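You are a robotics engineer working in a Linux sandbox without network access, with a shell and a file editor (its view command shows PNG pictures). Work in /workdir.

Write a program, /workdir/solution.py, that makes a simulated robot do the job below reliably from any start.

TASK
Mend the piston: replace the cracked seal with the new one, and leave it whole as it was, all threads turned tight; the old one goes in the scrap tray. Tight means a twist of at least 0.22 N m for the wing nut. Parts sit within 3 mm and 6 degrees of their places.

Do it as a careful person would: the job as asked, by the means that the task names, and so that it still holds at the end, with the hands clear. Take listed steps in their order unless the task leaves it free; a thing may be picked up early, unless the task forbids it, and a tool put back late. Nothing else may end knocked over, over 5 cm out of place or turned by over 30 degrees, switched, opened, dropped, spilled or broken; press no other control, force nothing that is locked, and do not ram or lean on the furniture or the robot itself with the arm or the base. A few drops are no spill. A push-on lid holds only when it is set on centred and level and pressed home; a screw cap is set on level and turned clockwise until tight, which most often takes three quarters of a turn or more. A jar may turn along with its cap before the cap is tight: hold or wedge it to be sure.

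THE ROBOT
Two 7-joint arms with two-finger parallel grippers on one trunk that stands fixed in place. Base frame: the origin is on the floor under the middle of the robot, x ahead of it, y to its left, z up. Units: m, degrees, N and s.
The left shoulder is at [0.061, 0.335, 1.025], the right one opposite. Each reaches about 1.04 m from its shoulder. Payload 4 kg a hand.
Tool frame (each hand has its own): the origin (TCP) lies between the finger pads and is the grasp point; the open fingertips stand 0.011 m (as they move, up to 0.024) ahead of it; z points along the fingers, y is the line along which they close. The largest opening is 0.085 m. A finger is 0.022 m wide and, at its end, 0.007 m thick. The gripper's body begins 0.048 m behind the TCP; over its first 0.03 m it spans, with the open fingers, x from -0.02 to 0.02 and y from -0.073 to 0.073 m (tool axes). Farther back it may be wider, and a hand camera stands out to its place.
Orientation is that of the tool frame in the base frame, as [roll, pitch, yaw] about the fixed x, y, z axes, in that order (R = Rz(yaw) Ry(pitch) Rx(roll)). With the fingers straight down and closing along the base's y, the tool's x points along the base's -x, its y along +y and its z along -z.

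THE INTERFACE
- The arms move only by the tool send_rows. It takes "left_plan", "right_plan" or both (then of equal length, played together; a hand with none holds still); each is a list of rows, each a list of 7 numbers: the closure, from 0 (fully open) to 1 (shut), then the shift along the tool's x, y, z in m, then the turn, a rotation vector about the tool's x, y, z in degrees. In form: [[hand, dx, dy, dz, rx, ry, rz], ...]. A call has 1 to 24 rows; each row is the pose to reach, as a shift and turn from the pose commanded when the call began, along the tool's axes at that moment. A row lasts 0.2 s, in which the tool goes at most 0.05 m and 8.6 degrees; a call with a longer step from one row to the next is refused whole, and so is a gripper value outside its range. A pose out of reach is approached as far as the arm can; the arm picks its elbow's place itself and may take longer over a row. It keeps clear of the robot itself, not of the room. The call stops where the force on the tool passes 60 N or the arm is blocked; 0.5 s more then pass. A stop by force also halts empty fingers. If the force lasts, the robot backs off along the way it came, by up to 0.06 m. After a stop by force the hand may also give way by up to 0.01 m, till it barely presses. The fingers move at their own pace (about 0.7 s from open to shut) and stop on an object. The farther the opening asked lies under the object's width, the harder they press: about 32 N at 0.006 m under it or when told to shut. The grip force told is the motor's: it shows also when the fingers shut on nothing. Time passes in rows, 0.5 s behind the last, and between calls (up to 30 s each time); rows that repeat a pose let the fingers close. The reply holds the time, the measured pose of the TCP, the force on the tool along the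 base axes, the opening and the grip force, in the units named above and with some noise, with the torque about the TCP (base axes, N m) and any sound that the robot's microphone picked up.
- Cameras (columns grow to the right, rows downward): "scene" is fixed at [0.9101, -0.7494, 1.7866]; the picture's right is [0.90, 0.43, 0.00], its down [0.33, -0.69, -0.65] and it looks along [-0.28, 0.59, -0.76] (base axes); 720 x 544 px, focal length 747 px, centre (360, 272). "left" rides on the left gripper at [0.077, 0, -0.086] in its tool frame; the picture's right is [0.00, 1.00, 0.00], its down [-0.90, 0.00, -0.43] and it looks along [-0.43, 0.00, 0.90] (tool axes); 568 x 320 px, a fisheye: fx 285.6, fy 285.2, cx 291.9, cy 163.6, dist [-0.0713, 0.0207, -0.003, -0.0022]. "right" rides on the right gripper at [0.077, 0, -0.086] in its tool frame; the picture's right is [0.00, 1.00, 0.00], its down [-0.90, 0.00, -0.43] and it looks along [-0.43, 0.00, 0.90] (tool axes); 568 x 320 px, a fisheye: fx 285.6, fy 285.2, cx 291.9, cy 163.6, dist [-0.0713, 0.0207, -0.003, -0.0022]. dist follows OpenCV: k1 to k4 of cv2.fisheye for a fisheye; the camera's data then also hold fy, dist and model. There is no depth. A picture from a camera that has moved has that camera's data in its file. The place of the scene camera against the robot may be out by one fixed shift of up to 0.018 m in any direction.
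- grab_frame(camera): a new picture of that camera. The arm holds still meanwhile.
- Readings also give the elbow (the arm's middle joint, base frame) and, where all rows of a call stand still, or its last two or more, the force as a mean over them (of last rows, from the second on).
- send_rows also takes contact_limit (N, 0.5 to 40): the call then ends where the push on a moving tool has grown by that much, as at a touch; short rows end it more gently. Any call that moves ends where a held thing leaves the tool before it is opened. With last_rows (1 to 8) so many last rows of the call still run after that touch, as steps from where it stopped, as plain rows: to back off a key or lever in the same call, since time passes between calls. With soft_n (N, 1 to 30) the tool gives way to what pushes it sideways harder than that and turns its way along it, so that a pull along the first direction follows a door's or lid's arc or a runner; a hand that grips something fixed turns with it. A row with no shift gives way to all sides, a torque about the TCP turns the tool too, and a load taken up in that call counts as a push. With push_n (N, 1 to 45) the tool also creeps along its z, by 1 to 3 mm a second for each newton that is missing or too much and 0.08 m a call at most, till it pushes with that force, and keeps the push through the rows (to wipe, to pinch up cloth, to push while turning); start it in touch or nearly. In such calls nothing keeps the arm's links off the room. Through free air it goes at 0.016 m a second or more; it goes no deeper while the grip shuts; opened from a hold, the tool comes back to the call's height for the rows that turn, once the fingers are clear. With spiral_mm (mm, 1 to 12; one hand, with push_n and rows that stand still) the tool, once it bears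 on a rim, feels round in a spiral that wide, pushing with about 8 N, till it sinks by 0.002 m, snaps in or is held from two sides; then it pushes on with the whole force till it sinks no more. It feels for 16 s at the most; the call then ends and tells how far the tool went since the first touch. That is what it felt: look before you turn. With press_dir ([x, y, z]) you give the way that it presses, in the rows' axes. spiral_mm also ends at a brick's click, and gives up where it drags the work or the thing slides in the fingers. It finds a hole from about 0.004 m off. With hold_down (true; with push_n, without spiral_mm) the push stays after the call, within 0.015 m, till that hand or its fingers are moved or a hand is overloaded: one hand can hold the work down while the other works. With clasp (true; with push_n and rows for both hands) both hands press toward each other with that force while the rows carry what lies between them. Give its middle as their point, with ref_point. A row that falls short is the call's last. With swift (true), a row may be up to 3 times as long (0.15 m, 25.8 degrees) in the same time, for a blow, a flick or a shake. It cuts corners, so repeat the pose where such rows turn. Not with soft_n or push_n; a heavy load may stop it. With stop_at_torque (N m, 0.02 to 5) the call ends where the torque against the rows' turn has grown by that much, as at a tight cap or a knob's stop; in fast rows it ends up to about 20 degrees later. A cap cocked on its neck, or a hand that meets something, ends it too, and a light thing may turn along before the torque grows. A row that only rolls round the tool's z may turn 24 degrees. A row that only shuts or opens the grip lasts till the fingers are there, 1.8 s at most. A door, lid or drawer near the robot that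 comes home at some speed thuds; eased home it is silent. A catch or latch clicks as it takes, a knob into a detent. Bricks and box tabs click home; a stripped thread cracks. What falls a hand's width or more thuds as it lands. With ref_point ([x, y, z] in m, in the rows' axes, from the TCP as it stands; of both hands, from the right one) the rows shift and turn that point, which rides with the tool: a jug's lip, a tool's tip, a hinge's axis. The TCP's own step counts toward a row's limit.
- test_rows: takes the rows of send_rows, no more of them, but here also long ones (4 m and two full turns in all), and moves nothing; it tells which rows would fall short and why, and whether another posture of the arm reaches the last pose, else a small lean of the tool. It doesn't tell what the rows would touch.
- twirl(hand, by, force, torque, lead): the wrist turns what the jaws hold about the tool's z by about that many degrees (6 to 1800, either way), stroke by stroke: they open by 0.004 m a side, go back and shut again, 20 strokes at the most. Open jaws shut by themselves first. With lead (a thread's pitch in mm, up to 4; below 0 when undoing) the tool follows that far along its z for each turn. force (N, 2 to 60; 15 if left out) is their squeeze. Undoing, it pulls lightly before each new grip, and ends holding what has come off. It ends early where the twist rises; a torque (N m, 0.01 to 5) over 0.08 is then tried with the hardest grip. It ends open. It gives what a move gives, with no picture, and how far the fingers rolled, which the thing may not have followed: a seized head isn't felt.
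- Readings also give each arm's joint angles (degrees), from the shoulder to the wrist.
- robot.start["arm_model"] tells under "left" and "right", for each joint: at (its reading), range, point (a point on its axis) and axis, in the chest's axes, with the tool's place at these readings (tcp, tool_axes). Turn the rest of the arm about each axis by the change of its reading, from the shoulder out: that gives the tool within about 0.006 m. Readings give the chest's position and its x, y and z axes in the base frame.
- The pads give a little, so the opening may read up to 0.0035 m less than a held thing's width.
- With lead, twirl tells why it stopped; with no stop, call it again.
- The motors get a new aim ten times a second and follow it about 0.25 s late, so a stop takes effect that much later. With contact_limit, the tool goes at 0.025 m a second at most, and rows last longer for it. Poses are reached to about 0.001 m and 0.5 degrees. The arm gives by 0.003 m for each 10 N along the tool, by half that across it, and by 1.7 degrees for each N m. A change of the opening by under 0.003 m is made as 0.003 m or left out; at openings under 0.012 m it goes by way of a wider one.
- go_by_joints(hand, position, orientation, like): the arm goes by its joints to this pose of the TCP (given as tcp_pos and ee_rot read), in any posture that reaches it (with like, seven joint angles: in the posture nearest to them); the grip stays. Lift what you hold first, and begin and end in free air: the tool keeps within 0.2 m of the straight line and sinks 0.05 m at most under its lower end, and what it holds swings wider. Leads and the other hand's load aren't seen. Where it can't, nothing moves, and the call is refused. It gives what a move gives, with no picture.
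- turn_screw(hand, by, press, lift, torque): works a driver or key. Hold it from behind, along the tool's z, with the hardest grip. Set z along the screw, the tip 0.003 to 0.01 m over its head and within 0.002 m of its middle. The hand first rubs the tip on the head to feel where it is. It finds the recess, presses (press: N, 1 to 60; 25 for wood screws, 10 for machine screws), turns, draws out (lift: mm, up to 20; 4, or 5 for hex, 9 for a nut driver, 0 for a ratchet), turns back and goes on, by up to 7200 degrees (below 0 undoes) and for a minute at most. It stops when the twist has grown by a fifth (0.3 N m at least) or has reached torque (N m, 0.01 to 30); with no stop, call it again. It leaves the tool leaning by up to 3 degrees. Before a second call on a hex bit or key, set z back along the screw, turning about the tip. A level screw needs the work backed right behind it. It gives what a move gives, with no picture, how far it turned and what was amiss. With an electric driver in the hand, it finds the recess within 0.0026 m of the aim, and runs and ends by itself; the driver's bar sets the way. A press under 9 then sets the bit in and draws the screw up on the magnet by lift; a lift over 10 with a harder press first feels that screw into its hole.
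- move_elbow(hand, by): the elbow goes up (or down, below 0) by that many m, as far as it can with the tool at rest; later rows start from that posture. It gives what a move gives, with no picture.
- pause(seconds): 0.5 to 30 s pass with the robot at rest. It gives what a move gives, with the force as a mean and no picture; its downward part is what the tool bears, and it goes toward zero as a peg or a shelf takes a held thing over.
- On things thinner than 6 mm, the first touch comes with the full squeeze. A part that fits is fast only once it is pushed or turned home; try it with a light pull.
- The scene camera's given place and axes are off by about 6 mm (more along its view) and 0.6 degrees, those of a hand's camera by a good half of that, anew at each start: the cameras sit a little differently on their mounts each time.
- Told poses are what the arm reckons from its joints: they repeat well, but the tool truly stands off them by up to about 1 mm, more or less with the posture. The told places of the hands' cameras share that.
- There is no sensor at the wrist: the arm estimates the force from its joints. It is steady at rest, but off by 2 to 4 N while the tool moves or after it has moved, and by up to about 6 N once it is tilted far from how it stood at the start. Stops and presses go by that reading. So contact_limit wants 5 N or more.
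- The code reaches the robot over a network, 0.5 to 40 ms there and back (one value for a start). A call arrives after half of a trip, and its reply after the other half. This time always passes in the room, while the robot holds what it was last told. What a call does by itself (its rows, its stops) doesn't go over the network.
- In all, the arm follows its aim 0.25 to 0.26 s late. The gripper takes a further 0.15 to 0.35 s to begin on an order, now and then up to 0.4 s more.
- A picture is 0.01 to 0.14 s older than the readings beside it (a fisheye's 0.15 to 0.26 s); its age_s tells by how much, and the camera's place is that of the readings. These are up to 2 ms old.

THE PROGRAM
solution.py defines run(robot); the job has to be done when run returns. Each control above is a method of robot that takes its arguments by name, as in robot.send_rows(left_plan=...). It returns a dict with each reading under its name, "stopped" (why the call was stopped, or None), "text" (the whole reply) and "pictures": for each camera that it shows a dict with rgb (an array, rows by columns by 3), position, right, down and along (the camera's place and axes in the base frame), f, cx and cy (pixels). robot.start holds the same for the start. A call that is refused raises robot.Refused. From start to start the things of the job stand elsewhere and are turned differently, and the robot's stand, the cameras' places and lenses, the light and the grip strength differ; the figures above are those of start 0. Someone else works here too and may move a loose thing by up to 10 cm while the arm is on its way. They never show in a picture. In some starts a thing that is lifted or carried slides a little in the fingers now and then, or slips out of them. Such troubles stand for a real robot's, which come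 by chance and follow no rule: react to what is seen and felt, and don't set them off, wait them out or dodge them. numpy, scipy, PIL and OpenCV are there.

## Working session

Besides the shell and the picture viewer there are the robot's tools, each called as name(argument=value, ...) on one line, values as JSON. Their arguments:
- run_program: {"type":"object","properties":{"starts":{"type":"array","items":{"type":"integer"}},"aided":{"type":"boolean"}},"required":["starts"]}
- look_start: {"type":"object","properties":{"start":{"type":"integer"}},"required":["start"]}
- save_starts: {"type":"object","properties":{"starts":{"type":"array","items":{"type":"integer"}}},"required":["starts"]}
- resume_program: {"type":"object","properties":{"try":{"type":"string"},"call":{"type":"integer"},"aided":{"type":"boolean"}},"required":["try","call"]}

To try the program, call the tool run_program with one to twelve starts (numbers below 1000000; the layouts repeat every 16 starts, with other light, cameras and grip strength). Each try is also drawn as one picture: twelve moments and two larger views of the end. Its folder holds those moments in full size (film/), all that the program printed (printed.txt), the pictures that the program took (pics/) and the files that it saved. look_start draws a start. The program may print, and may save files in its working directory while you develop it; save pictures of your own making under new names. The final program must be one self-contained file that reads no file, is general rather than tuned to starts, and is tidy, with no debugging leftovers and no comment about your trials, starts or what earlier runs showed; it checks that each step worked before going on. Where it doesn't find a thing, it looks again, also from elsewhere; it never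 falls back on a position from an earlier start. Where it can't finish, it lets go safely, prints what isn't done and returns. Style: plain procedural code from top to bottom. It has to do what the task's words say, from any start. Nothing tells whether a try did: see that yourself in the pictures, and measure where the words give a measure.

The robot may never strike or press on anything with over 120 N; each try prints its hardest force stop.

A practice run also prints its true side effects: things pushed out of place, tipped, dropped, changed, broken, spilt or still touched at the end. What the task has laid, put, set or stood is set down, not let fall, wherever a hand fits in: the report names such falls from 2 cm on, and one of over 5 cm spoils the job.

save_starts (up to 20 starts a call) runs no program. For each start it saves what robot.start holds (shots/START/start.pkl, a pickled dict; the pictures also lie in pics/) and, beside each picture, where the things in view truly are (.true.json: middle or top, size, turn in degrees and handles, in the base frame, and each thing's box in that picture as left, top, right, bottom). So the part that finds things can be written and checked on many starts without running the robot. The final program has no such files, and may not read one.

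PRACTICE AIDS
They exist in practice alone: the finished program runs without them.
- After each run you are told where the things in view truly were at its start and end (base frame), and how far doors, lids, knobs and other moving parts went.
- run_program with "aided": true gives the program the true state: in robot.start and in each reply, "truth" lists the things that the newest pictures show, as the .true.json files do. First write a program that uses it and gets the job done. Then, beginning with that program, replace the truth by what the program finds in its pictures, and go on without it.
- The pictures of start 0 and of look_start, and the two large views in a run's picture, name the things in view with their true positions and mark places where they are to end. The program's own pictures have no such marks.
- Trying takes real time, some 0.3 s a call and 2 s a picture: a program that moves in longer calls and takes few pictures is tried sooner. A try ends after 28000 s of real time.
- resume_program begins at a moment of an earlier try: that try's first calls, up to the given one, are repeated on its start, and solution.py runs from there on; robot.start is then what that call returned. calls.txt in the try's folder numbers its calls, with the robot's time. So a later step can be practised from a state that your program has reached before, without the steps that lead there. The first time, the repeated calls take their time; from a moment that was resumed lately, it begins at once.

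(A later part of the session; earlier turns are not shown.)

```bash
cd /workdir/dev; ls -la; wc -l p*.py; cat mk.sh; cat p1.py
```

```text
total 136
drwxr-xr-x 4 agent agent  4096 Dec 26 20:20 .
drwxr-xr-x 9 agent agent  4096 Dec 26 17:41 ..
-rw-r--r-- 1 agent agent   160 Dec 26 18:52 ed.py
-rw-r--r-- 1 agent agent  3573 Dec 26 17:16 edge.py
-rw-r--r-- 1 agent agent  1417 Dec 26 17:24 geo.py
-rw-r--r-- 1 agent agent  3455 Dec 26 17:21 joint.py
-rw-r--r-- 1 agent agent  1324 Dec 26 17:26 ld.py
-rw-r--r-- 1 agent agent  2998 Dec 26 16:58 lib0.py
-rwxr-xr-x 1 agent agent   246 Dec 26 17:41 mk.sh
-rw-r--r-- 1 agent agent   625 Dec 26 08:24 mont.py
drwxr-xr-x 2 agent agent  4096 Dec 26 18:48 old1
drwxr-xr-x 2 agent agent  4096 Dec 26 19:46 old2
-rw-r--r-- 1 agent agent 14837 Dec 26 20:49 p1.py
-rw-r--r-- 1 agent agent  9073 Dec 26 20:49 p2.py
-rw-r--r-- 1 agent agent  9053 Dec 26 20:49 p3.py
-rw-r--r-- 1 agent agent 20916 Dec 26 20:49 p4.py
-rw-r--r-- 1 agent agent   729 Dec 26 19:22 t1.py
-rw-r--r-- 1 agent agent   702 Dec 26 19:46 t2.py
-rw-r--r-- 1 agent agent  1312 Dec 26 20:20 t3.py
-rw-r--r-- 1 agent agent  1226 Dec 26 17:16 vis0.py
-rw-r--r-- 1 agent agent  5189 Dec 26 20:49 wrap.py
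  323 p1.py
  186 p2.py
  206 p3.py
  490 p4.py
 1205 total
#!/bin/bash
cd /workdir/dev
if [ "$1" = final ]; then cat p[0-9].py > ../solution.py; else cat p[0-9].py wrap.py $1 > ../solution.py; fi
python3 -m pyflakes ../solution.py 2>/dev/null; python3 -m py_compile ../solution.py && wc -l ../solution.py
"""Replace the cracked seal of a well pump piston, working with the right hand.

The hand camera is calibrated on the finger pads, and every part is found by fitting its
edges in the pictures. The wing nut, the sleeve and the backing plate are set aside on
bare table, the seals are exchanged, and the stack is built up again and tightened.
A part that has been moved or has slipped away is looked for, stood up and taken again.
Units are m, degrees and N. A part's place is the middle of its foot.
"""
from collections import namedtuple
from types import SimpleNamespace

import cv2
import numpy as np
from scipy.optimize import least_squares
from scipy.spatial import cKDTree
from scipy.spatial.transform import Rotation

UP = np.array([0.0, 0.0, 1.0])
Pose = namedtuple("Pose", "place axes score", defaults=(np.eye(3), 0.0))

# ---------------------------------------------------------------- the hand

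FULL_OPENING = 0.0853
SHOULDER = np.array([0.061, -0.335, 1.025])
CAMERA_PLACE = np.array([0.0772, 0.0, -0.086])
CAMERA_AXES = np.array([[0, 1, 0], [-0.9021, 0, -0.4315], [-0.4315, 0, 0.9021]]).T
STATIONS = ((0.53, 1.06, 10), (0.5, 1.04, -8))  # x, z and lean of the sweeps over the table
LEANS = (0, -8, 8, -16, 16, -24, 24, -32, -40, -48)


def fingertip(opening):
    """How far the pads' ends stand ahead of the TCP: they swing forward as they shut."""
    return np.sqrt(0.0571 ** 2 - (0.0375 - (FULL_OPENING - opening) / 2) ** 2) - 0.032


def turn(axis, degrees):
    return Rotation.from_euler(axis, degrees, degrees=True).as_matrix()


def heading(vector):
    return np.degrees(np.arctan2(vector[1], vector[0]))


def tilt_of(vector):
    return np.degrees(np.arccos(np.clip(vector[2], -1, 1)))


def tool_axes(yaw, lean=0.0):
    """Fingers down, camera towards the robot at yaw 0; a lean lowers the camera's side."""
    return turn("z", yaw) @ turn("y", -lean) @ np.diag([-1.0, 1.0, -1.0])


# ---------------------------------------------------------------- the parts
# A shape lists points on edges, each with the edge's direction and the normals of the
# two faces that meet there.

def circle(radius, height, count):
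    angle = (np.arange(count) + 0.5) * 2 * np.pi / count
    return np.stack([radius * np.cos(angle), radius * np.sin(angle), 0 * angle + height], 1)


def ring(radius, height, count, face=1, wall=1):
    """The edge between a level face that looks up (1) or down (-1) and a round wall."""
    out = circle(1, 0, count)
    return np.stack([circle(radius, height, count), np.cross(UP, out),
                     np.tile(face * UP, (count, 1)), wall * out], 1)


def line(start, end, count, one_face, other_face):
    start, end = np.array(start, float), np.array(end, float)
    along = (end - start) / np.linalg.norm(end - start)
    return np.array([(start + (end - start) * (k + 0.5) / count, along, one_face, other_face)
                     for k in range(count)], float)


def washer(top, bottom, bore, height, count):
    return np.concatenate([ring(top, height, count), ring(bore, height, count // 2, wall=0),
                           ring(bottom, 0, count // 2, face=-1), ring(bore, 0, count // 3, face=-1, wall=0)])


def rectangle(x, y, height):
    ends = np.array([(x, y, height), (-x, y, height), (-x, -y, height), (x, -y, height)])
    return np.concatenate([line(ends[k - 1], ends[k], 10, UP, UP) for k in range(4)])


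def wing_nut():
    ear = [(0.0092, 0.0049), (0.016, 0.0084), (0.0204, 0.0174), (0.018, 0.0227), (0.0114, 0.0213),
           (0.0075, 0.013)]
    half = 0.0023
    edges = [washer(0.0071, 0.0088, 0.0042, 0.0128, 24)]
    for end in (-1, 1):
        outline = np.array([(end * r, 0, z) for r, z in ear])
        rims = np.cross((0, end, 0), np.diff(outline, axis=0))
        for k, rim in enumerate(rims):
            for side in np.array([(0, -1, 0), (0, 1, 0)]):
                edges.append(line(outline[k] + half * side, outline[k + 1] + half * side, 2, side, rim))
            if k > 0:
                edges.append(line(outline[k] - half * side, outline[k] + half * side, 1, rims[k - 1], rim))
    return np.concatenate(edges)


def warmth(rgb):
    return (rgb[..., 0] - rgb[..., 2]) / (rgb.sum(-1) + 30)


def redness(rgb):
    return (rgb[..., 0] - 2 * rgb[..., 1] + rgb[..., 2]) / (rgb.sum(-1) + 30)


def is_red(rgb):
    return redness(rgb) > 0.06


def is_tan(rgb):
    return (warmth(rgb) > 0.08) & (redness(rgb) < 0.05)


def is_brass(rgb):
    return (warmth(rgb) > 0.15) & (redness(rgb) < -0.02)


def is_steel(rgb):
    return warmth(rgb) < 0.1


def is_dark(rgb):
    return (rgb.mean(-1) < 0.7 * np.percentile(rgb.mean(-1), 75)) & (warmth(rgb) < 0.2)


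def make_part(name, width, radius, height, seat, shape, colour, face, least_score=0.25):
    """width: between the pads; seat: its foot over the seal's; face: a ring of its colour."""
    return SimpleNamespace(name=name, width=width, radius=radius, height=height, seat=seat,
                           shape=shape, colour=colour, face=circle(*face, 8), least_score=least_score)


SEAL_SHAPE = washer(0.0273, 0.0293, 0.0102, 0.018, 48)
OLD_SEAL = make_part("cracked seal", 0.0585, 0.0295, 0.018, 0.0, SEAL_SHAPE, is_dark, (0.019, 0.018))
NEW_SEAL = make_part("new seal", 0.0585, 0.0295, 0.018, 0.0, SEAL_SHAPE, is_tan, (0.019, 0.018))
PLATE = make_part("backing plate", 0.048, 0.024, 0.0093, 0.018, washer(0.0239, 0.0239, 0.0049, 0.0093, 48),
                  is_brass, (0.018, 0.0093))
SLEEVE = make_part("spacer sleeve", 0.024, 0.012, 0.012, 0.0273, washer(0.0118, 0.0118, 0.005, 0.012, 36),
                   is_steel, (0.0085, 0.012))
NUT = make_part("wing nut", 0.0165, 0.021, 0.023, 0.0393, wing_nut(), is_brass, (0.0056, 0.0128), 0.18)
PARTS = NEW_SEAL, OLD_SEAL, PLATE, SLEEVE, NUT

# How a fallen part may lie: its axis' tilt, and its roll about that axis.
RING_RESTS = (0, 0), (15, 0), (30, 0), (50, 0), (70, 0), (90, 0)
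NUT_RESTS = (0, 0), (116, 0), (96, 12), (96, -12), (180, 0), (49, 90), (25, 90), (30, 0), (60, 0)

PISTON_SHAPE = np.concatenate([ring(0.0239, SLEEVE.seat, 40), ring(0.0295, 0, 32, face=-1)])
BLOCK_TOP = 0.037        # under the seal's foot
BLOCK_SHAPE = rectangle(0.041, 0.031, -BLOCK_TOP)
STACK_HEIGHT = 0.082     # of the seal's foot over the table
STUD_TOP = 0.054         # over the seal's foot
PITCH, THREAD = 0.00125, 0.008
ODD_TURN = 101           # from taking the thread to tight, the nut turns this far beyond six turns
WING_LAG = 26            # the hand leads the nut by this much when its pads bear on the wings
TIGHT, FIRM = 0.4, 0.85  # N m; the reading is rough, so the least lies well over the 0.22 asked
TRAY_SIDE, TRAY_RIM, TRAY_FLOOR = 0.12, 0.022, 0.004


# ---------------------------------------------------------------- pictures

def project(view, points):
    local = (points - view.place) @ view.axes
    radius = np.hypot(local[..., 0], local[..., 1]) + 1e-9
    angle = np.minimum(np.arctan2(radius, local[..., 2]), 1.4)
    scale = angle * np.polyval(view.lens, angle * angle) / radius
    return local[..., :2] * scale[..., None] * view.focal + view.middle


def rays(view, pixels):
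    flat = (pixels - view.middle) / view.focal
    bent = np.linalg.norm(flat, axis=-1, keepdims=True) + 1e-9
    angle = bent
    for _ in range(8):
        angle = bent / np.polyval(view.lens, angle * angle)
    return np.concatenate([flat / bent * np.sin(angle), np.cos(angle)], -1) @ view.axes.T


def sample(image, pixels):
    flat = np.asarray(pixels, np.float32).reshape(-1, 2)
    grid = np.concatenate([flat, np.zeros((-len(flat) % 512, 2), np.float32)]).reshape(-1, 512, 2)
    values = cv2.remap(image, grid, None, cv2.INTER_LINEAR).reshape(grid.size // 2, -1)
    return values[:len(flat)].reshape(pixels.shape[:-1] + image.shape[2:])


def corners(xs, ys, zs):
    return np.array([(x, y, z) for x in xs for y in ys for z in zs])


def blank_out(view, points):
    """Mark what lies behind the hull of these points as hidden."""
    hull = cv2.convexHull(project(view, points).round().astype(np.int32))
    cv2.fillConvexPoly(view.clear, hull, 0.0)


def make_view(picture, tcp, axes, opening, mount):
    """A picture with its camera's pose, its colour gradients and a mask of the hand and of glare."""
    rgb = picture["rgb"].astype(np.float32)
    smooth = cv2.GaussianBlur(rgb, (0, 0), 1.0)
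    view = SimpleNamespace(
        rgb=rgb, smooth=smooth, tcp=tcp, tool=axes, opening=opening,
        slope_x=cv2.Sobel(smooth, -1, 1, 0) / 8, slope_y=cv2.Sobel(smooth, -1, 0, 1) / 8,
        focal=np.array([picture["f"], picture["fy"]]),
        middle=np.array([picture["cx"], picture["cy"]]),
        lens=np.r_[np.array(picture["dist"])[::-1], 1.0],
        clear=np.float32(cv2.erode(smooth.min(-1), np.ones((7, 7))) < 240))
    mount_camera(view, mount)
    gap, tip = opening / 2, fingertip(opening) - 0.0023
    for side in (-1, 1):
        for box in (corners((-0.011, 0.012), (gap - 0.001, gap + 0.009), (tip + 0.001, tip - 0.04)),
                    corners((-0.008, 0.008), (gap + 0.004, gap + 0.017), (tip - 0.004, tip - 0.04)),
                    corners((-0.02, 0.02), (gap - 0.001, gap + 0.036), (tip - 0.036, tip - 0.07))):
            blank_out(view, tcp + box * (1, side, 1) @ axes.T)
    return view


def mount_camera(view, mount):
    """mount: the camera's shift and turn (radians) from its nominal pose on the hand."""
    view.place = view.tcp + view.tool @ (CAMERA_PLACE + mount[:3])
    view.axes = view.tool @ Rotation.from_rotvec(mount[3:]).as_matrix() @ CAMERA_AXES


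# ---------------------------------------------------------------- fitting edges

def edge_pixels(view, shape, places, axes):
    """Pixels and normals of a shape's edge points, and which of them face the camera."""
    points = places[..., None, :] + shape[:, 0] @ axes.T
    pixels = project(view, points)
    along = project(view, points + 1e-4 * shape[:, 1] @ axes.T) - pixels
    normals = along[..., ::-1] * (1, -1) / (np.linalg.norm(along, axis=-1, keepdims=True) + 1e-9)
    sight = (view.place - points)[..., None, :]
    return pixels, normals, ((sight * (shape[:, 2:] @ axes.T)).sum(-1) > 0).any(-1)


def edge_score(views, shape, places, axes):
    """For each place, how well the pictures show the shape's edges there: 0 to 1."""
    scores = []
    for chunk in np.array_split(places, 1 + len(places) // 4000):
        total = seen = facing = 0
        for view in views:
            pixels, normals, faces = edge_pixels(view, shape, chunk, axes)
            nx, ny = normals[..., :1].astype(np.float32), normals[..., 1:].astype(np.float32)
            gx, gy = sample(view.slope_x, pixels), sample(view.slope_y, pixels)
            across, along = np.abs(gx * nx + gy * ny).sum(-1), np.abs(gx * ny - gy * nx).sum(-1)
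            weight = faces * sample(view.clear, pixels)
            total = total + (weight * (across - along) / (across + along + 10)).sum(-1)
            seen, facing = seen + weight.sum(-1), facing + faces.sum(-1)
        scores.append(total / np.maximum(seen, 0.5 * facing))
    return np.concatenate(scores)


def nearest_edges(image, pixels, normals, reach):
    """The sharpest edge within reach of each pixel along its normal, and a weight for it."""
    steps = np.arange(-reach - 1, reach + 1.01, 0.25)
    across = pixels[:, None] + normals[:, None] * steps[:, None]
    along = normals[:, None, ::-1] * (1, -1)
    profile = sum(sample(image, across + k * along) for k in (-1, 0, 1)) / 3
    slope = np.linalg.norm(profile[:, 6:] - profile[:, :-6], axis=2) / 1.5
    before, here, after, steps = slope[:, :-2], slope[:, 1:-1], slope[:, 2:], steps[4:-4]
    merit = ((here >= before) & (here > after)) * np.sqrt(here) * np.exp(-0.5 * (steps / reach) ** 2)
    best = np.arange(len(pixels)), merit.argmax(1)
    bend = np.minimum(before[best] - 2 * here[best] + after[best], -1e-6)
    offset = steps[best[1]] + 0.25 * np.clip(0.5 * (before[best] - after[best]) / bend, -1, 1)
    return pixels + normals * offset[:, None], np.minimum(here[best] / 15, 1) * (merit[best] > 0)


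def refine(views, shape, place, axes, slack, frame=np.eye(3)):
    """Fit a pose to the edges. slack: the doubt along and about the frame's axes."""
    def pose(x):
        shift, rotation = (x * slack).reshape(2, 3) @ frame.T
        return place + shift, Rotation.from_rotvec(rotation, degrees=True).as_matrix() @ axes

    def misfit(x):
        at, turned = pose(x)
        return np.concatenate([x * 0.5] + [
            ((project(view, at + shape[:, 0] @ turned.T) - edges) * normals).sum(1) * weight
            for view, edges, normals, weight in found])

    x = np.zeros(6)
    for reach in (3, 2, 1.5):
        found = []
        for view in views:
            pixels, normals, faces = edge_pixels(view, shape, *pose(x))
            edges, weight = nearest_edges(view.rgb, pixels, normals, reach)
            found.append((view, edges, normals, weight * faces * sample(view.clear, pixels)))
        x = least_squares(misfit, x, loss="cauchy", f_scale=reach / 3).x
    place, axes = pose(x)
    return Pose(place, axes, edge_score(views, shape, place[None], axes)[0])


def grid(middle, spans, step):
    ticks = [np.arange(-round(span / step), round(span / step) + 1) * step for span in spans]
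    return middle + np.stack(np.meshgrid(*ticks, indexing="ij"), -1).reshape(-1, 3)


def best_pose(views, shape, places, turns):
    scores = np.array([edge_score(views, shape, places, axes) for axes in turns])
    i, j = np.unravel_index(scores.argmax(), scores.shape)
    return places[j], turns[i]


def calibrate_camera(views):
    """Find how the camera sits on the hand from the open pads in these views."""
    gap, tip, half, thick = 0.042, 0.00876, 0.00965, 0.00746
    pads = np.concatenate([
        line(np.add(a, (0, gap, tip)) * (1, side, 1), np.add(b, (0, gap, tip)) * (1, side, 1), n, UP, UP)
        for side in (-1, 1) for a, b, n in (
            ((half, 0.0005, 0), (half, thick - 0.0005, 0), 10),
            ((half - 0.001, 0, 0), (0.001 - half, 0, 0), 10),
            ((-half, 0, -0.002), (-half, 0, -0.034), 14),
            ((half, thick, -0.0005), (half, thick, -0.0065), 5))])
    picture = dict(rgb=np.mean([view.rgb for view in views], 0), f=views[0].focal[0],
                   fy=views[0].focal[1], cx=views[0].middle[0], cy=views[0].middle[1],
                   dist=views[0].lens[3::-1])
    view = make_view(picture, np.zeros(3), np.eye(3), FULL_OPENING, np.zeros(6))
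    view.clear[:] = 1
    pads[:, 2] = view.place - pads[:, 0]
    shift, _ = best_pose([view], pads, grid(np.zeros(3), (0.013, 0.011, 0.014), 0.0008), [np.eye(3)])
    pads[:, 0] -= view.place
    at, turned, score = refine([view], pads, view.place + shift, np.eye(3), (0.004,) * 3 + (0.15,) * 3)
    return np.r_[turned.T @ (view.place - at), Rotation.from_matrix(turned.T).as_rotvec()], score
```

```bash
cd /workdir/dev; cat p2.py
```

```text
# ---------------------------------------------------------------- finding things

def at_height(place, height):
    return np.array([place[0], place[1], height])


def distance(places, place):
    """Measured on the level."""
    return np.linalg.norm((places - place)[..., :2], axis=-1)


def on_level(view, pixels, height):
    directions = rays(view, pixels)
    return view.place + directions * (height - view.place[2]) / np.minimum(directions[..., 2:], -0.01)


def share(views, points, colour):
    """In what share of the views that show them these points have the colour; 0.5 if unseen."""
    total = seen = 0
    for view in views:
        pixels = project(view, points)
        clear = sample(view.clear, pixels)
        total = total + clear * (sample(np.float32(colour(view.smooth)), pixels) - 0.5)
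        seen = seen + clear
    return 0.5 + total / np.maximum(seen, 0.4 * len(views))


def find_piston(views):
    """The foot of the seal: a brass disc over a dark band over a block of wood."""
    places = grid(np.array([0.7, -0.1, 0.8]), (0.3, 0.4, 0.15), 0.006)
    places = places[share(views, places + SLEEVE.seat * UP,
                          lambda rgb: cv2.blur(np.float32(is_brass(rgb)), (25, 25)) > 0.3) > 0.75]
    if len(places) == 0:
        return None
    front = circle(0.028, 0, 12)
    front = front[front @ (views[len(views) // 2].place - places.mean(0)) > 0]
    merit = (share(views, places[:, None] + PLATE.face + PLATE.seat * UP, is_brass).mean(1)
             * share(views, places[:, None] + front + 0.009 * UP, is_dark).mean(1)
             * share(views, places[:, None] + front - 0.05 * UP, is_tan).mean(1))
    best = np.argsort(-merit)[:100]
    places = places[best[merit[best] >= 0.6 * merit.max()], None] + grid(np.zeros(3), (0.004,) * 3, 0.002)
    return fit_piston(views, places.reshape(-1, 3)) if merit.max() > 0.3 else None


def fit_piston(views, places):
    rough = best_pose(views, PISTON_SHAPE, places, [np.eye(3)])
    pose = refine(views, PISTON_SHAPE, *rough, (0.003,) * 3 + (0,) * 3)
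    return pose.place if pose.score > 0.25 else None


def square(side, height):
    ticks = np.linspace(-0.35, 0.35, 5)[:, None] * (side, 0, 0) + (0, side / 2, height)
    return np.concatenate([ticks @ turn("z", yaw).T for yaw in range(0, 360, 90)])


def find_tray(views, middle, span):
    """The pose of a square that is red just inside its rim and not red just outside."""
    def merit(places, yaw):
        inside, outside = [
            share(views, places[:, None] + square(TRAY_SIDE + edge, TRAY_RIM) @ turn("z", yaw).T, is_red)
            for edge in (-0.008, 0.012)]
        return (inside - outside).mean(1)

    places, yaws = grid(middle, (span, span, 0), 0.008), np.arange(0, 90, 10)
    places = places[share(views, places[:, None] + square(0.07, TRAY_RIM), is_red).mean(1) > 0.55]
    if len(places) == 0:
        return None
    for _ in range(2):
        merits = np.array([merit(places, yaw) for yaw in yaws])
        i, j = np.unravel_index(merits.argmax(), merits.shape)
        pose = Pose(places[j], turn("z", yaws[i]))
        places, yaws = grid(places[j], (0.008, 0.008, 0), 0.002), yaws[i] + np.arange(-6, 7, 2)
    return pose if merits.max() > 0.45 else None


def find_part(views, part, places, turns, slack, frame=np.eye(3)):
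    """The pose among these at which a part's colour and edges fit best, if they do fit."""
    places = places[share(views, places[:, None] + part.face @ turns[len(turns) // 2].T,
                          part.colour).mean(1) > 0.6]
    if len(places) == 0:
        return None
    pose = refine(views, part.shape, *best_pose(views, part.shape, places, turns), slack, frame)
    return pose if pose.score > part.least_score else None


def find_standing(views, part, places):
    turns = [turn("z", yaw) for yaw in range(0, 180, 9 if part is NUT else 180)]
    pose = find_part(views, part, places, turns, (0.003, 0.003, 0.0002, 0, 0, 10 * (part is NUT)))
    level = places[0, 2]
    if pose and abs(pose.place[2] - level) < 0.006:
        return pose._replace(place=at_height(pose.place, level))
    return None


def find_fallen(views, part, spot, span):
    """The pose of a part that lies in any way with its middle within span of this spot.

    The wider the search, the better the fit has to be; in doubt, the part stands upright.
    """
    middle = part.height / 2 * UP
    shape = part.shape - np.array([middle, 0 * UP, 0 * UP, 0 * UP])
    places = grid(spot, (span, span, max(span, 0.01)), max(span / 8, 0.002))
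    core = 0.25 * part.radius * corners((-1, 1), (-1, 1), (-1, 1))
    coloured = share(views, places[:, None] + core, part.colour).mean(1)
    places = places[coloured >= 0.6 * coloured.max()]
    poses = []
    for tilt, roll in NUT_RESTS if part is NUT else RING_RESTS:
        turns = [turn("zxz", (roll, tilt, yaw)) for yaw in range(0, 360, 12 if tilt or part is NUT else 360)]
        place, axes, score = refine(views, shape, *best_pose(views, shape[::2], places, turns),
                                    (0.002, 0.002, 0.002, 5 * (tilt > 0), 5 * (tilt > 0), 5))
        place = place - axes @ middle
        coloured = share(views, place + part.face * (1, 1, 0.5) @ axes.T, part.colour).mean()
        if coloured > 0.35 and score > part.least_score + 4 * span and not 0.1 < tilt_of(axes[:, 2]) < 10:
            poses.append(Pose(place, axes, score if tilt else 1.15 * score))
    return max(poses, key=lambda pose: pose.score, default=None)


def new_spots(views, first_views, places, radius):
    """Up to three of these places at which the views show edges that the first ones did not."""
    total = seen = 0
    for pair in zip(views, first_views):
        now, before = [np.hypot(view.slope_x, view.slope_y).max(-1) for view in pair]
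        view = pair[0]
        new = (now > 1.5 * cv2.dilate(before, np.ones((5, 5))) + 4) * view.clear
        pixels = project(view, places)
        clear = sample(view.clear, pixels)
        total, seen = total + clear * sample(cv2.GaussianBlur(new, (0, 0), 600 * radius), pixels), seen + clear
    merit, spots = total / np.maximum(seen, 3), []
    while len(spots) < 3 and merit.max() > 0.06:
        spots.append(places[merit.argmax()])
        merit[distance(places, spots[-1]) < 0.07] = 0
    return spots


def standardised(patches):
    patches = patches - patches.mean(-1, keepdims=True)
    return patches / (np.linalg.norm(patches, axis=-1, keepdims=True) + 3)


def surface_points(views, table):
    """Textured points that neighbouring views agree on; the floor is marked at table height."""
    heights = np.r_[np.linspace(-0.05, table - 0.03, 30), np.arange(table - 0.02, table + 0.33, 0.004)]
    patch = grid(np.zeros(3), (4, 4, 0), 2)[:, :2]
    greys = [view.smooth.mean(-1) for view in views]
    points = []
    for k, view in enumerate(views):
        busy = cv2.blur(np.abs(view.slope_x).mean(-1), (5, 5)) * cv2.erode(view.clear, np.ones((11, 11)))
        pixels = np.argwhere(busy[::6, ::6].T > 3) * 6.0
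        trials = np.stack([on_level(view, pixels, height) for height in heights], 1)
        own = standardised(sample(greys[k], pixels[:, None] + patch))
        total = seen = 0
        for j in set(range(len(views))) & {k - 2, k - 1, k + 1, k + 2}:
            there = project(views[j], trials)
            clear = sample(views[j].clear, there)
            other = standardised(sample(greys[j], there[:, :, None] + patch))
            total, seen = total + clear * (own[:, None] * other).sum(-1), seen + clear
        match = total / np.maximum(seen, 2)
        best = match.argmax(1)
        rival = np.where(np.abs(np.arange(len(heights)) - best[:, None]) > 4, match, 0).max(1)
        sure = match.max(1) > np.maximum(0.85, rival + 0.1)
        points.append(on_level(view, pixels[sure], np.maximum(heights[best[sure], None], table)))
    points = np.concatenate(points)
    return points[cKDTree(points).query_ball_point(points, 0.015, return_length=True) > 3]


def board_points(points, table):
    """The whole face of the leaflet's stand: the plane through most of the high points."""
    high = points[points[:, 2] > table + 0.03]
    if len(high) < 30:
        return high
    triples = high[np.random.default_rng(0).integers(len(high), size=(200, 3))]
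    normals = np.cross(triples[:, 1] - triples[:, 0], triples[:, 2] - triples[:, 0])
    near = (np.abs(((high[:, None] - triples[:, 0]) * normals).sum(-1))
            < 0.005 * np.linalg.norm(normals, axis=1))
    face = high[near[:, near.sum(0).argmax()]]
    middle = face.mean(0)
    normal = np.linalg.svd(face - middle, full_matrices=False)[2][2]
    across = np.cross(UP, normal) / np.hypot(*normal[:2])
    rising = np.cross(normal, across) / max(np.hypot(*normal[:2]), 0.3)
    spread = (face - middle) @ across
    filled = [middle + side * across + (height - middle[2]) * rising
              for side in np.arange(spread.min() - 0.03, spread.max() + 0.04, 0.01)
              for height in np.arange(table, table + 0.28, 0.01)]
    return np.concatenate([high, filled])
```

```bash
cd /workdir/dev; cat p3.py
```

```text
# ---------------------------------------------------------------- moving

class Trouble(Exception):
    """A step did not work out."""


def note(job, reply):
    job.tcp = np.array(reply["right_tcp_pos"])
    job.axes = Rotation.from_euler("xyz", reply["right_ee_rot"], degrees=True).as_matrix()
    job.opening = reply["right_width"]
    job.twist = reply["right_moment"][2]
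    job.stopped = reply["stopped"]


def row(opening, shift=(0, 0, 0), rotation=(0, 0, 0)):
    return [float(v) for v in (np.clip(1 - opening / FULL_OPENING, 0, 1), *shift, *rotation)]


def send(job, rows, **options):
    note(job, job.robot.send_rows(right_plan=rows, **options))
    job.asked = FULL_OPENING * (1 - rows[-1][0])
    if job.held and job.opening < job.held.width - 0.008:
        name, job.held = job.held.part.name, None
        raise Trouble(f"the {name} has slipped out of the fingers")


def bearing(place):
    return heading(place - SHOULDER)


def yaw_of(tcp, axes):
    """The tool's yaw, counted within the one turn that the wrist has at this place."""
    lowest = bearing(tcp) - 342.5
    return (heading(axes[:, 1]) - 90 - lowest) % 360 + lowest


def angle_between(axes, other):
    return np.degrees(Rotation.from_matrix(axes.T @ other).magnitude())


def move(job, tcp, axes=None, opening=None, step=0.04, **options):
    """Go in a straight line. Returns whether the hand got there without a stop."""
    axes = job.axes if axes is None else axes
    opening = job.asked if opening is None else opening
    for _ in range(5):
        spin = yaw_of(tcp, axes) - yaw_of(job.tcp, job.axes)
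        tilt = Rotation.from_matrix(job.axes.T @ turn("z", -spin) @ axes).as_rotvec()
        shift = job.axes.T @ (tcp - job.tcp)
        count = 1 + int(max(np.linalg.norm(shift) / step,
                            (abs(spin) + np.degrees(np.linalg.norm(tilt))) / 8))
        rows = []
        for done in np.arange(1, min(count, 21) + 1) / count:
            rotation = (Rotation.from_matrix(job.axes.T @ turn("z", done * spin) @ job.axes)
                        * Rotation.from_rotvec(done * tilt))
            rows.append(row(opening, done * shift, rotation.as_rotvec(degrees=True)))
        send(job, rows, **options)
        if job.stopped:
            return False
        if count <= 21:
            break
    return np.linalg.norm(tcp - job.tcp) < 0.003 and angle_between(job.axes, axes) < 3


def go(job, tcp, axes=None, opening=None, step=0.03):
    """Move through free air; the arm may need a second go after it has pressed on something."""
    for _ in range(2):
        if move(job, tcp, axes, opening, step):
            return
        if job.stopped and "left the tool" not in job.stopped:
            break
    raise Trouble(f"the hand did not get to its place ({job.stopped or 'out of reach'})")


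def rise(job):
    if job.tcp[2] < job.cruise - 0.002:
        go(job, at_height(job.tcp, job.cruise), step=0.02)


def hover(job, tcp, axes, opening=None):
    """Cross over the piston's top to above a pose."""
    rise(job)
    go(job, at_height(tcp, max(tcp[2], job.cruise)), axes, opening)


def approach(job, tcp, axes, opening=None):
    """Come to a pose from above, unless the hand is close to it."""
    if distance(tcp, job.tcp) > 0.015 or angle_between(job.axes, axes) > 20:
        hover(job, tcp, axes, opening)
    go(job, tcp, axes, opening)


def lower(job, tcp, axes=None):
    """Go down gently. Returns whether the hand touched something on the way."""
    return not move(job, tcp, axes, step=0.004, contact_limit=6)


def go_home(job):
    """Bring the arm clear of the work and into its usual posture."""
    rise(job)
    note(job, job.robot.go_by_joints(hand="right", position=[0.53, -0.28, 1.06], orientation=[180, 0, 180],
                                     like=[-26, 26, -51, 80, 20, 83, 156]))


def look(job):
    note(job, job.robot.pause(seconds=0.5))
    picture = job.robot.grab_frame(camera="right")["pictures"]["right"]
    return make_view(picture, job.tcp, job.axes, job.opening, job.mount)


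# ---------------------------------------------------------------- choosing poses

def hand_spheres(opening):
    """The hand as spheres (x, y, z, radius) in the tool frame; the first six are the fingers."""
    gap, tip = opening / 2, fingertip(opening)
    pairs = [(0, gap + 0.003, tip - 0.008, 0.011), (0, gap + 0.008, tip - 0.026, 0.015),
             (0, gap + 0.012, tip - 0.05, 0.022), (0, 0.05, -0.065, 0.026)]
    return np.array([(x, side * y, z, radius) for x, y, z, radius in pairs for side in (-1, 1)] + [
        (0, 0, -0.075, 0.035), (0, 0, -0.12, 0.048), (0, 0, -0.17, 0.05), (0, 0, -0.23, 0.055),
        (0, 0, -0.3, 0.07), (0.082, 0, -0.098, 0.03), (0.05, 0, -0.125, 0.03), (-0.04, 0, -0.12, 0.03)])


def outlines(job, part):
    """Points round the piston's body with its stud, and round each part but this one."""
    body = ((0.012, -0.03), (0.025, -0.012), (0.025, 0), (0.004, 0.015), (0.004, 0.035), (0.004, STUD_TOP))
    rings = [job.piston + np.concatenate([circle(radius, height, 16) for radius, height in body])]
    for other in PARTS:
        pose = job.poses.get(other.name)
        if other is not part and pose:
            rings.append(pose.place + np.concatenate([circle(other.radius, z, 16) for z in (0, other.height)]))
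    return rings


def ground_under(job, places):
    """These places brought down on the table, or on the block where they lie over it."""
    on_block = (np.abs((places - job.piston) @ job.block_axes)[..., :2] < BLOCK_SHAPE[:, 0, :2].max(0)).all(-1)
    return places * (1, 1, 0) + np.where(on_block, job.piston[2] - BLOCK_TOP, job.table)[..., None] * UP


def obstacles(job, part, place):
    """Points on all that the hand must keep clear of while it handles this part here."""
    block = job.piston + BLOCK_SHAPE[:, 0] @ job.block_axes.T
    points = np.concatenate([job.board, block, block - 0.018 * UP, block - 0.036 * UP, *outlines(job, part),
                             job.tray.place + rectangle(TRAY_SIDE / 2, TRAY_SIDE / 2, TRAY_RIM)[:, 0]
                             @ job.tray.axes.T])
    return points[(points[:, 2] > place[2] + 0.003) & (distance(points, place) > 0.008)]


def easiest(job, part, place, choices, width=None):
    """Of these (tcp, axes), the one in reach with the most room and the least lean and turn."""
    around = cKDTree(obstacles(job, part, place))
    spheres = hand_spheres((width or part.width) + 0.014)
    best, lowest = None, np.inf
    for tcp, axes in choices:
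        yaw = yaw_of(tcp, axes)
        wrists = np.array([tcp, at_height(tcp, job.cruise)]) - 0.31 * axes[:, 2]
        if np.linalg.norm(wrists - SHOULDER, axis=1).max() > 0.722 or not -315 < yaw - bearing(tcp) < -5:
            continue
        middles = tcp + spheres[:, :3] @ axes.T
        room = min((around.query(middles)[0] - spheres[:, 3]).min(),
                   (middles[6:, 2] - spheres[6:, 3]).min() - job.table)
        cost = (-130 * min(room, 0.015) + tilt_of(-axes[:, 2]) / (10 if axes[2, 0] < 0 else 16)
                + abs(yaw - yaw_of(job.tcp, job.axes)) / 250)
        if room > 0 and cost < lowest:
            best, lowest = (tcp, axes), cost
    return best


def grip_pose(place, axes, width):
    """The tool pose with which the pads' lowest corner stands 1 mm over this place's level."""
    slope = axes[2, 0]
    lead = np.clip(0.018 * slope, -0.006, 0.006)
    end = place + (0.001 + 0.011 * abs(slope) - lead * slope) * UP + lead * axes[:, 0]
    return end - fingertip(width) * axes[:, 2], axes


def plan_grip(job, part):
    """A grip on an upright part: across the nut's hub, or across any other's rim."""
    place, axes, _ = job.poses[part.name]
    first, step, over = (heading(axes[:, 0]), 180, 0.002) if part is NUT else (job.home_yaw, 15, 0)
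    return easiest(job, part, place, [grip_pose(place + over * UP, tool_axes(first + yaw, lean), part.width)
                                      for yaw in range(0, 360, step) for lean in LEANS])


def carrying_pose(job, place, axes):
    """The tool pose near these axes that stands the held part upright with its foot at place."""
    axis = axes @ job.held.axes[:, 2]
    axes = Rotation.from_rotvec(np.cross(axis, UP)).as_matrix() @ axes
    return place - axes @ job.held.place, axes


def plan_release(job, place, yaws=range(0, 360, 15)):
    return easiest(job, job.held.part, place,
                   [carrying_pose(job, place, turn("z", yaw) @ job.axes) for yaw in yaws])


def free_places(job):
    """Bare places on the table near the piston, the best first."""
    places = grid(at_height(job.piston, job.table), (0.2, 0.2, 0), 0.01)
    taken = np.concatenate([job.marks, obstacles(job, job.held.part, places[0])])
    room = cKDTree(taken[:, :2]).query(places[:, :2])[0]
    away = distance(places, job.piston)
    stretch = np.maximum(distance(places, SHOULDER) - 0.68, 0)
    order = np.argsort(0.2 * (away + stretch) - np.minimum(room, 0.07))
    return [places[k] for k in order if room[k] > 0.04 and away[k] < 0.2]
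```

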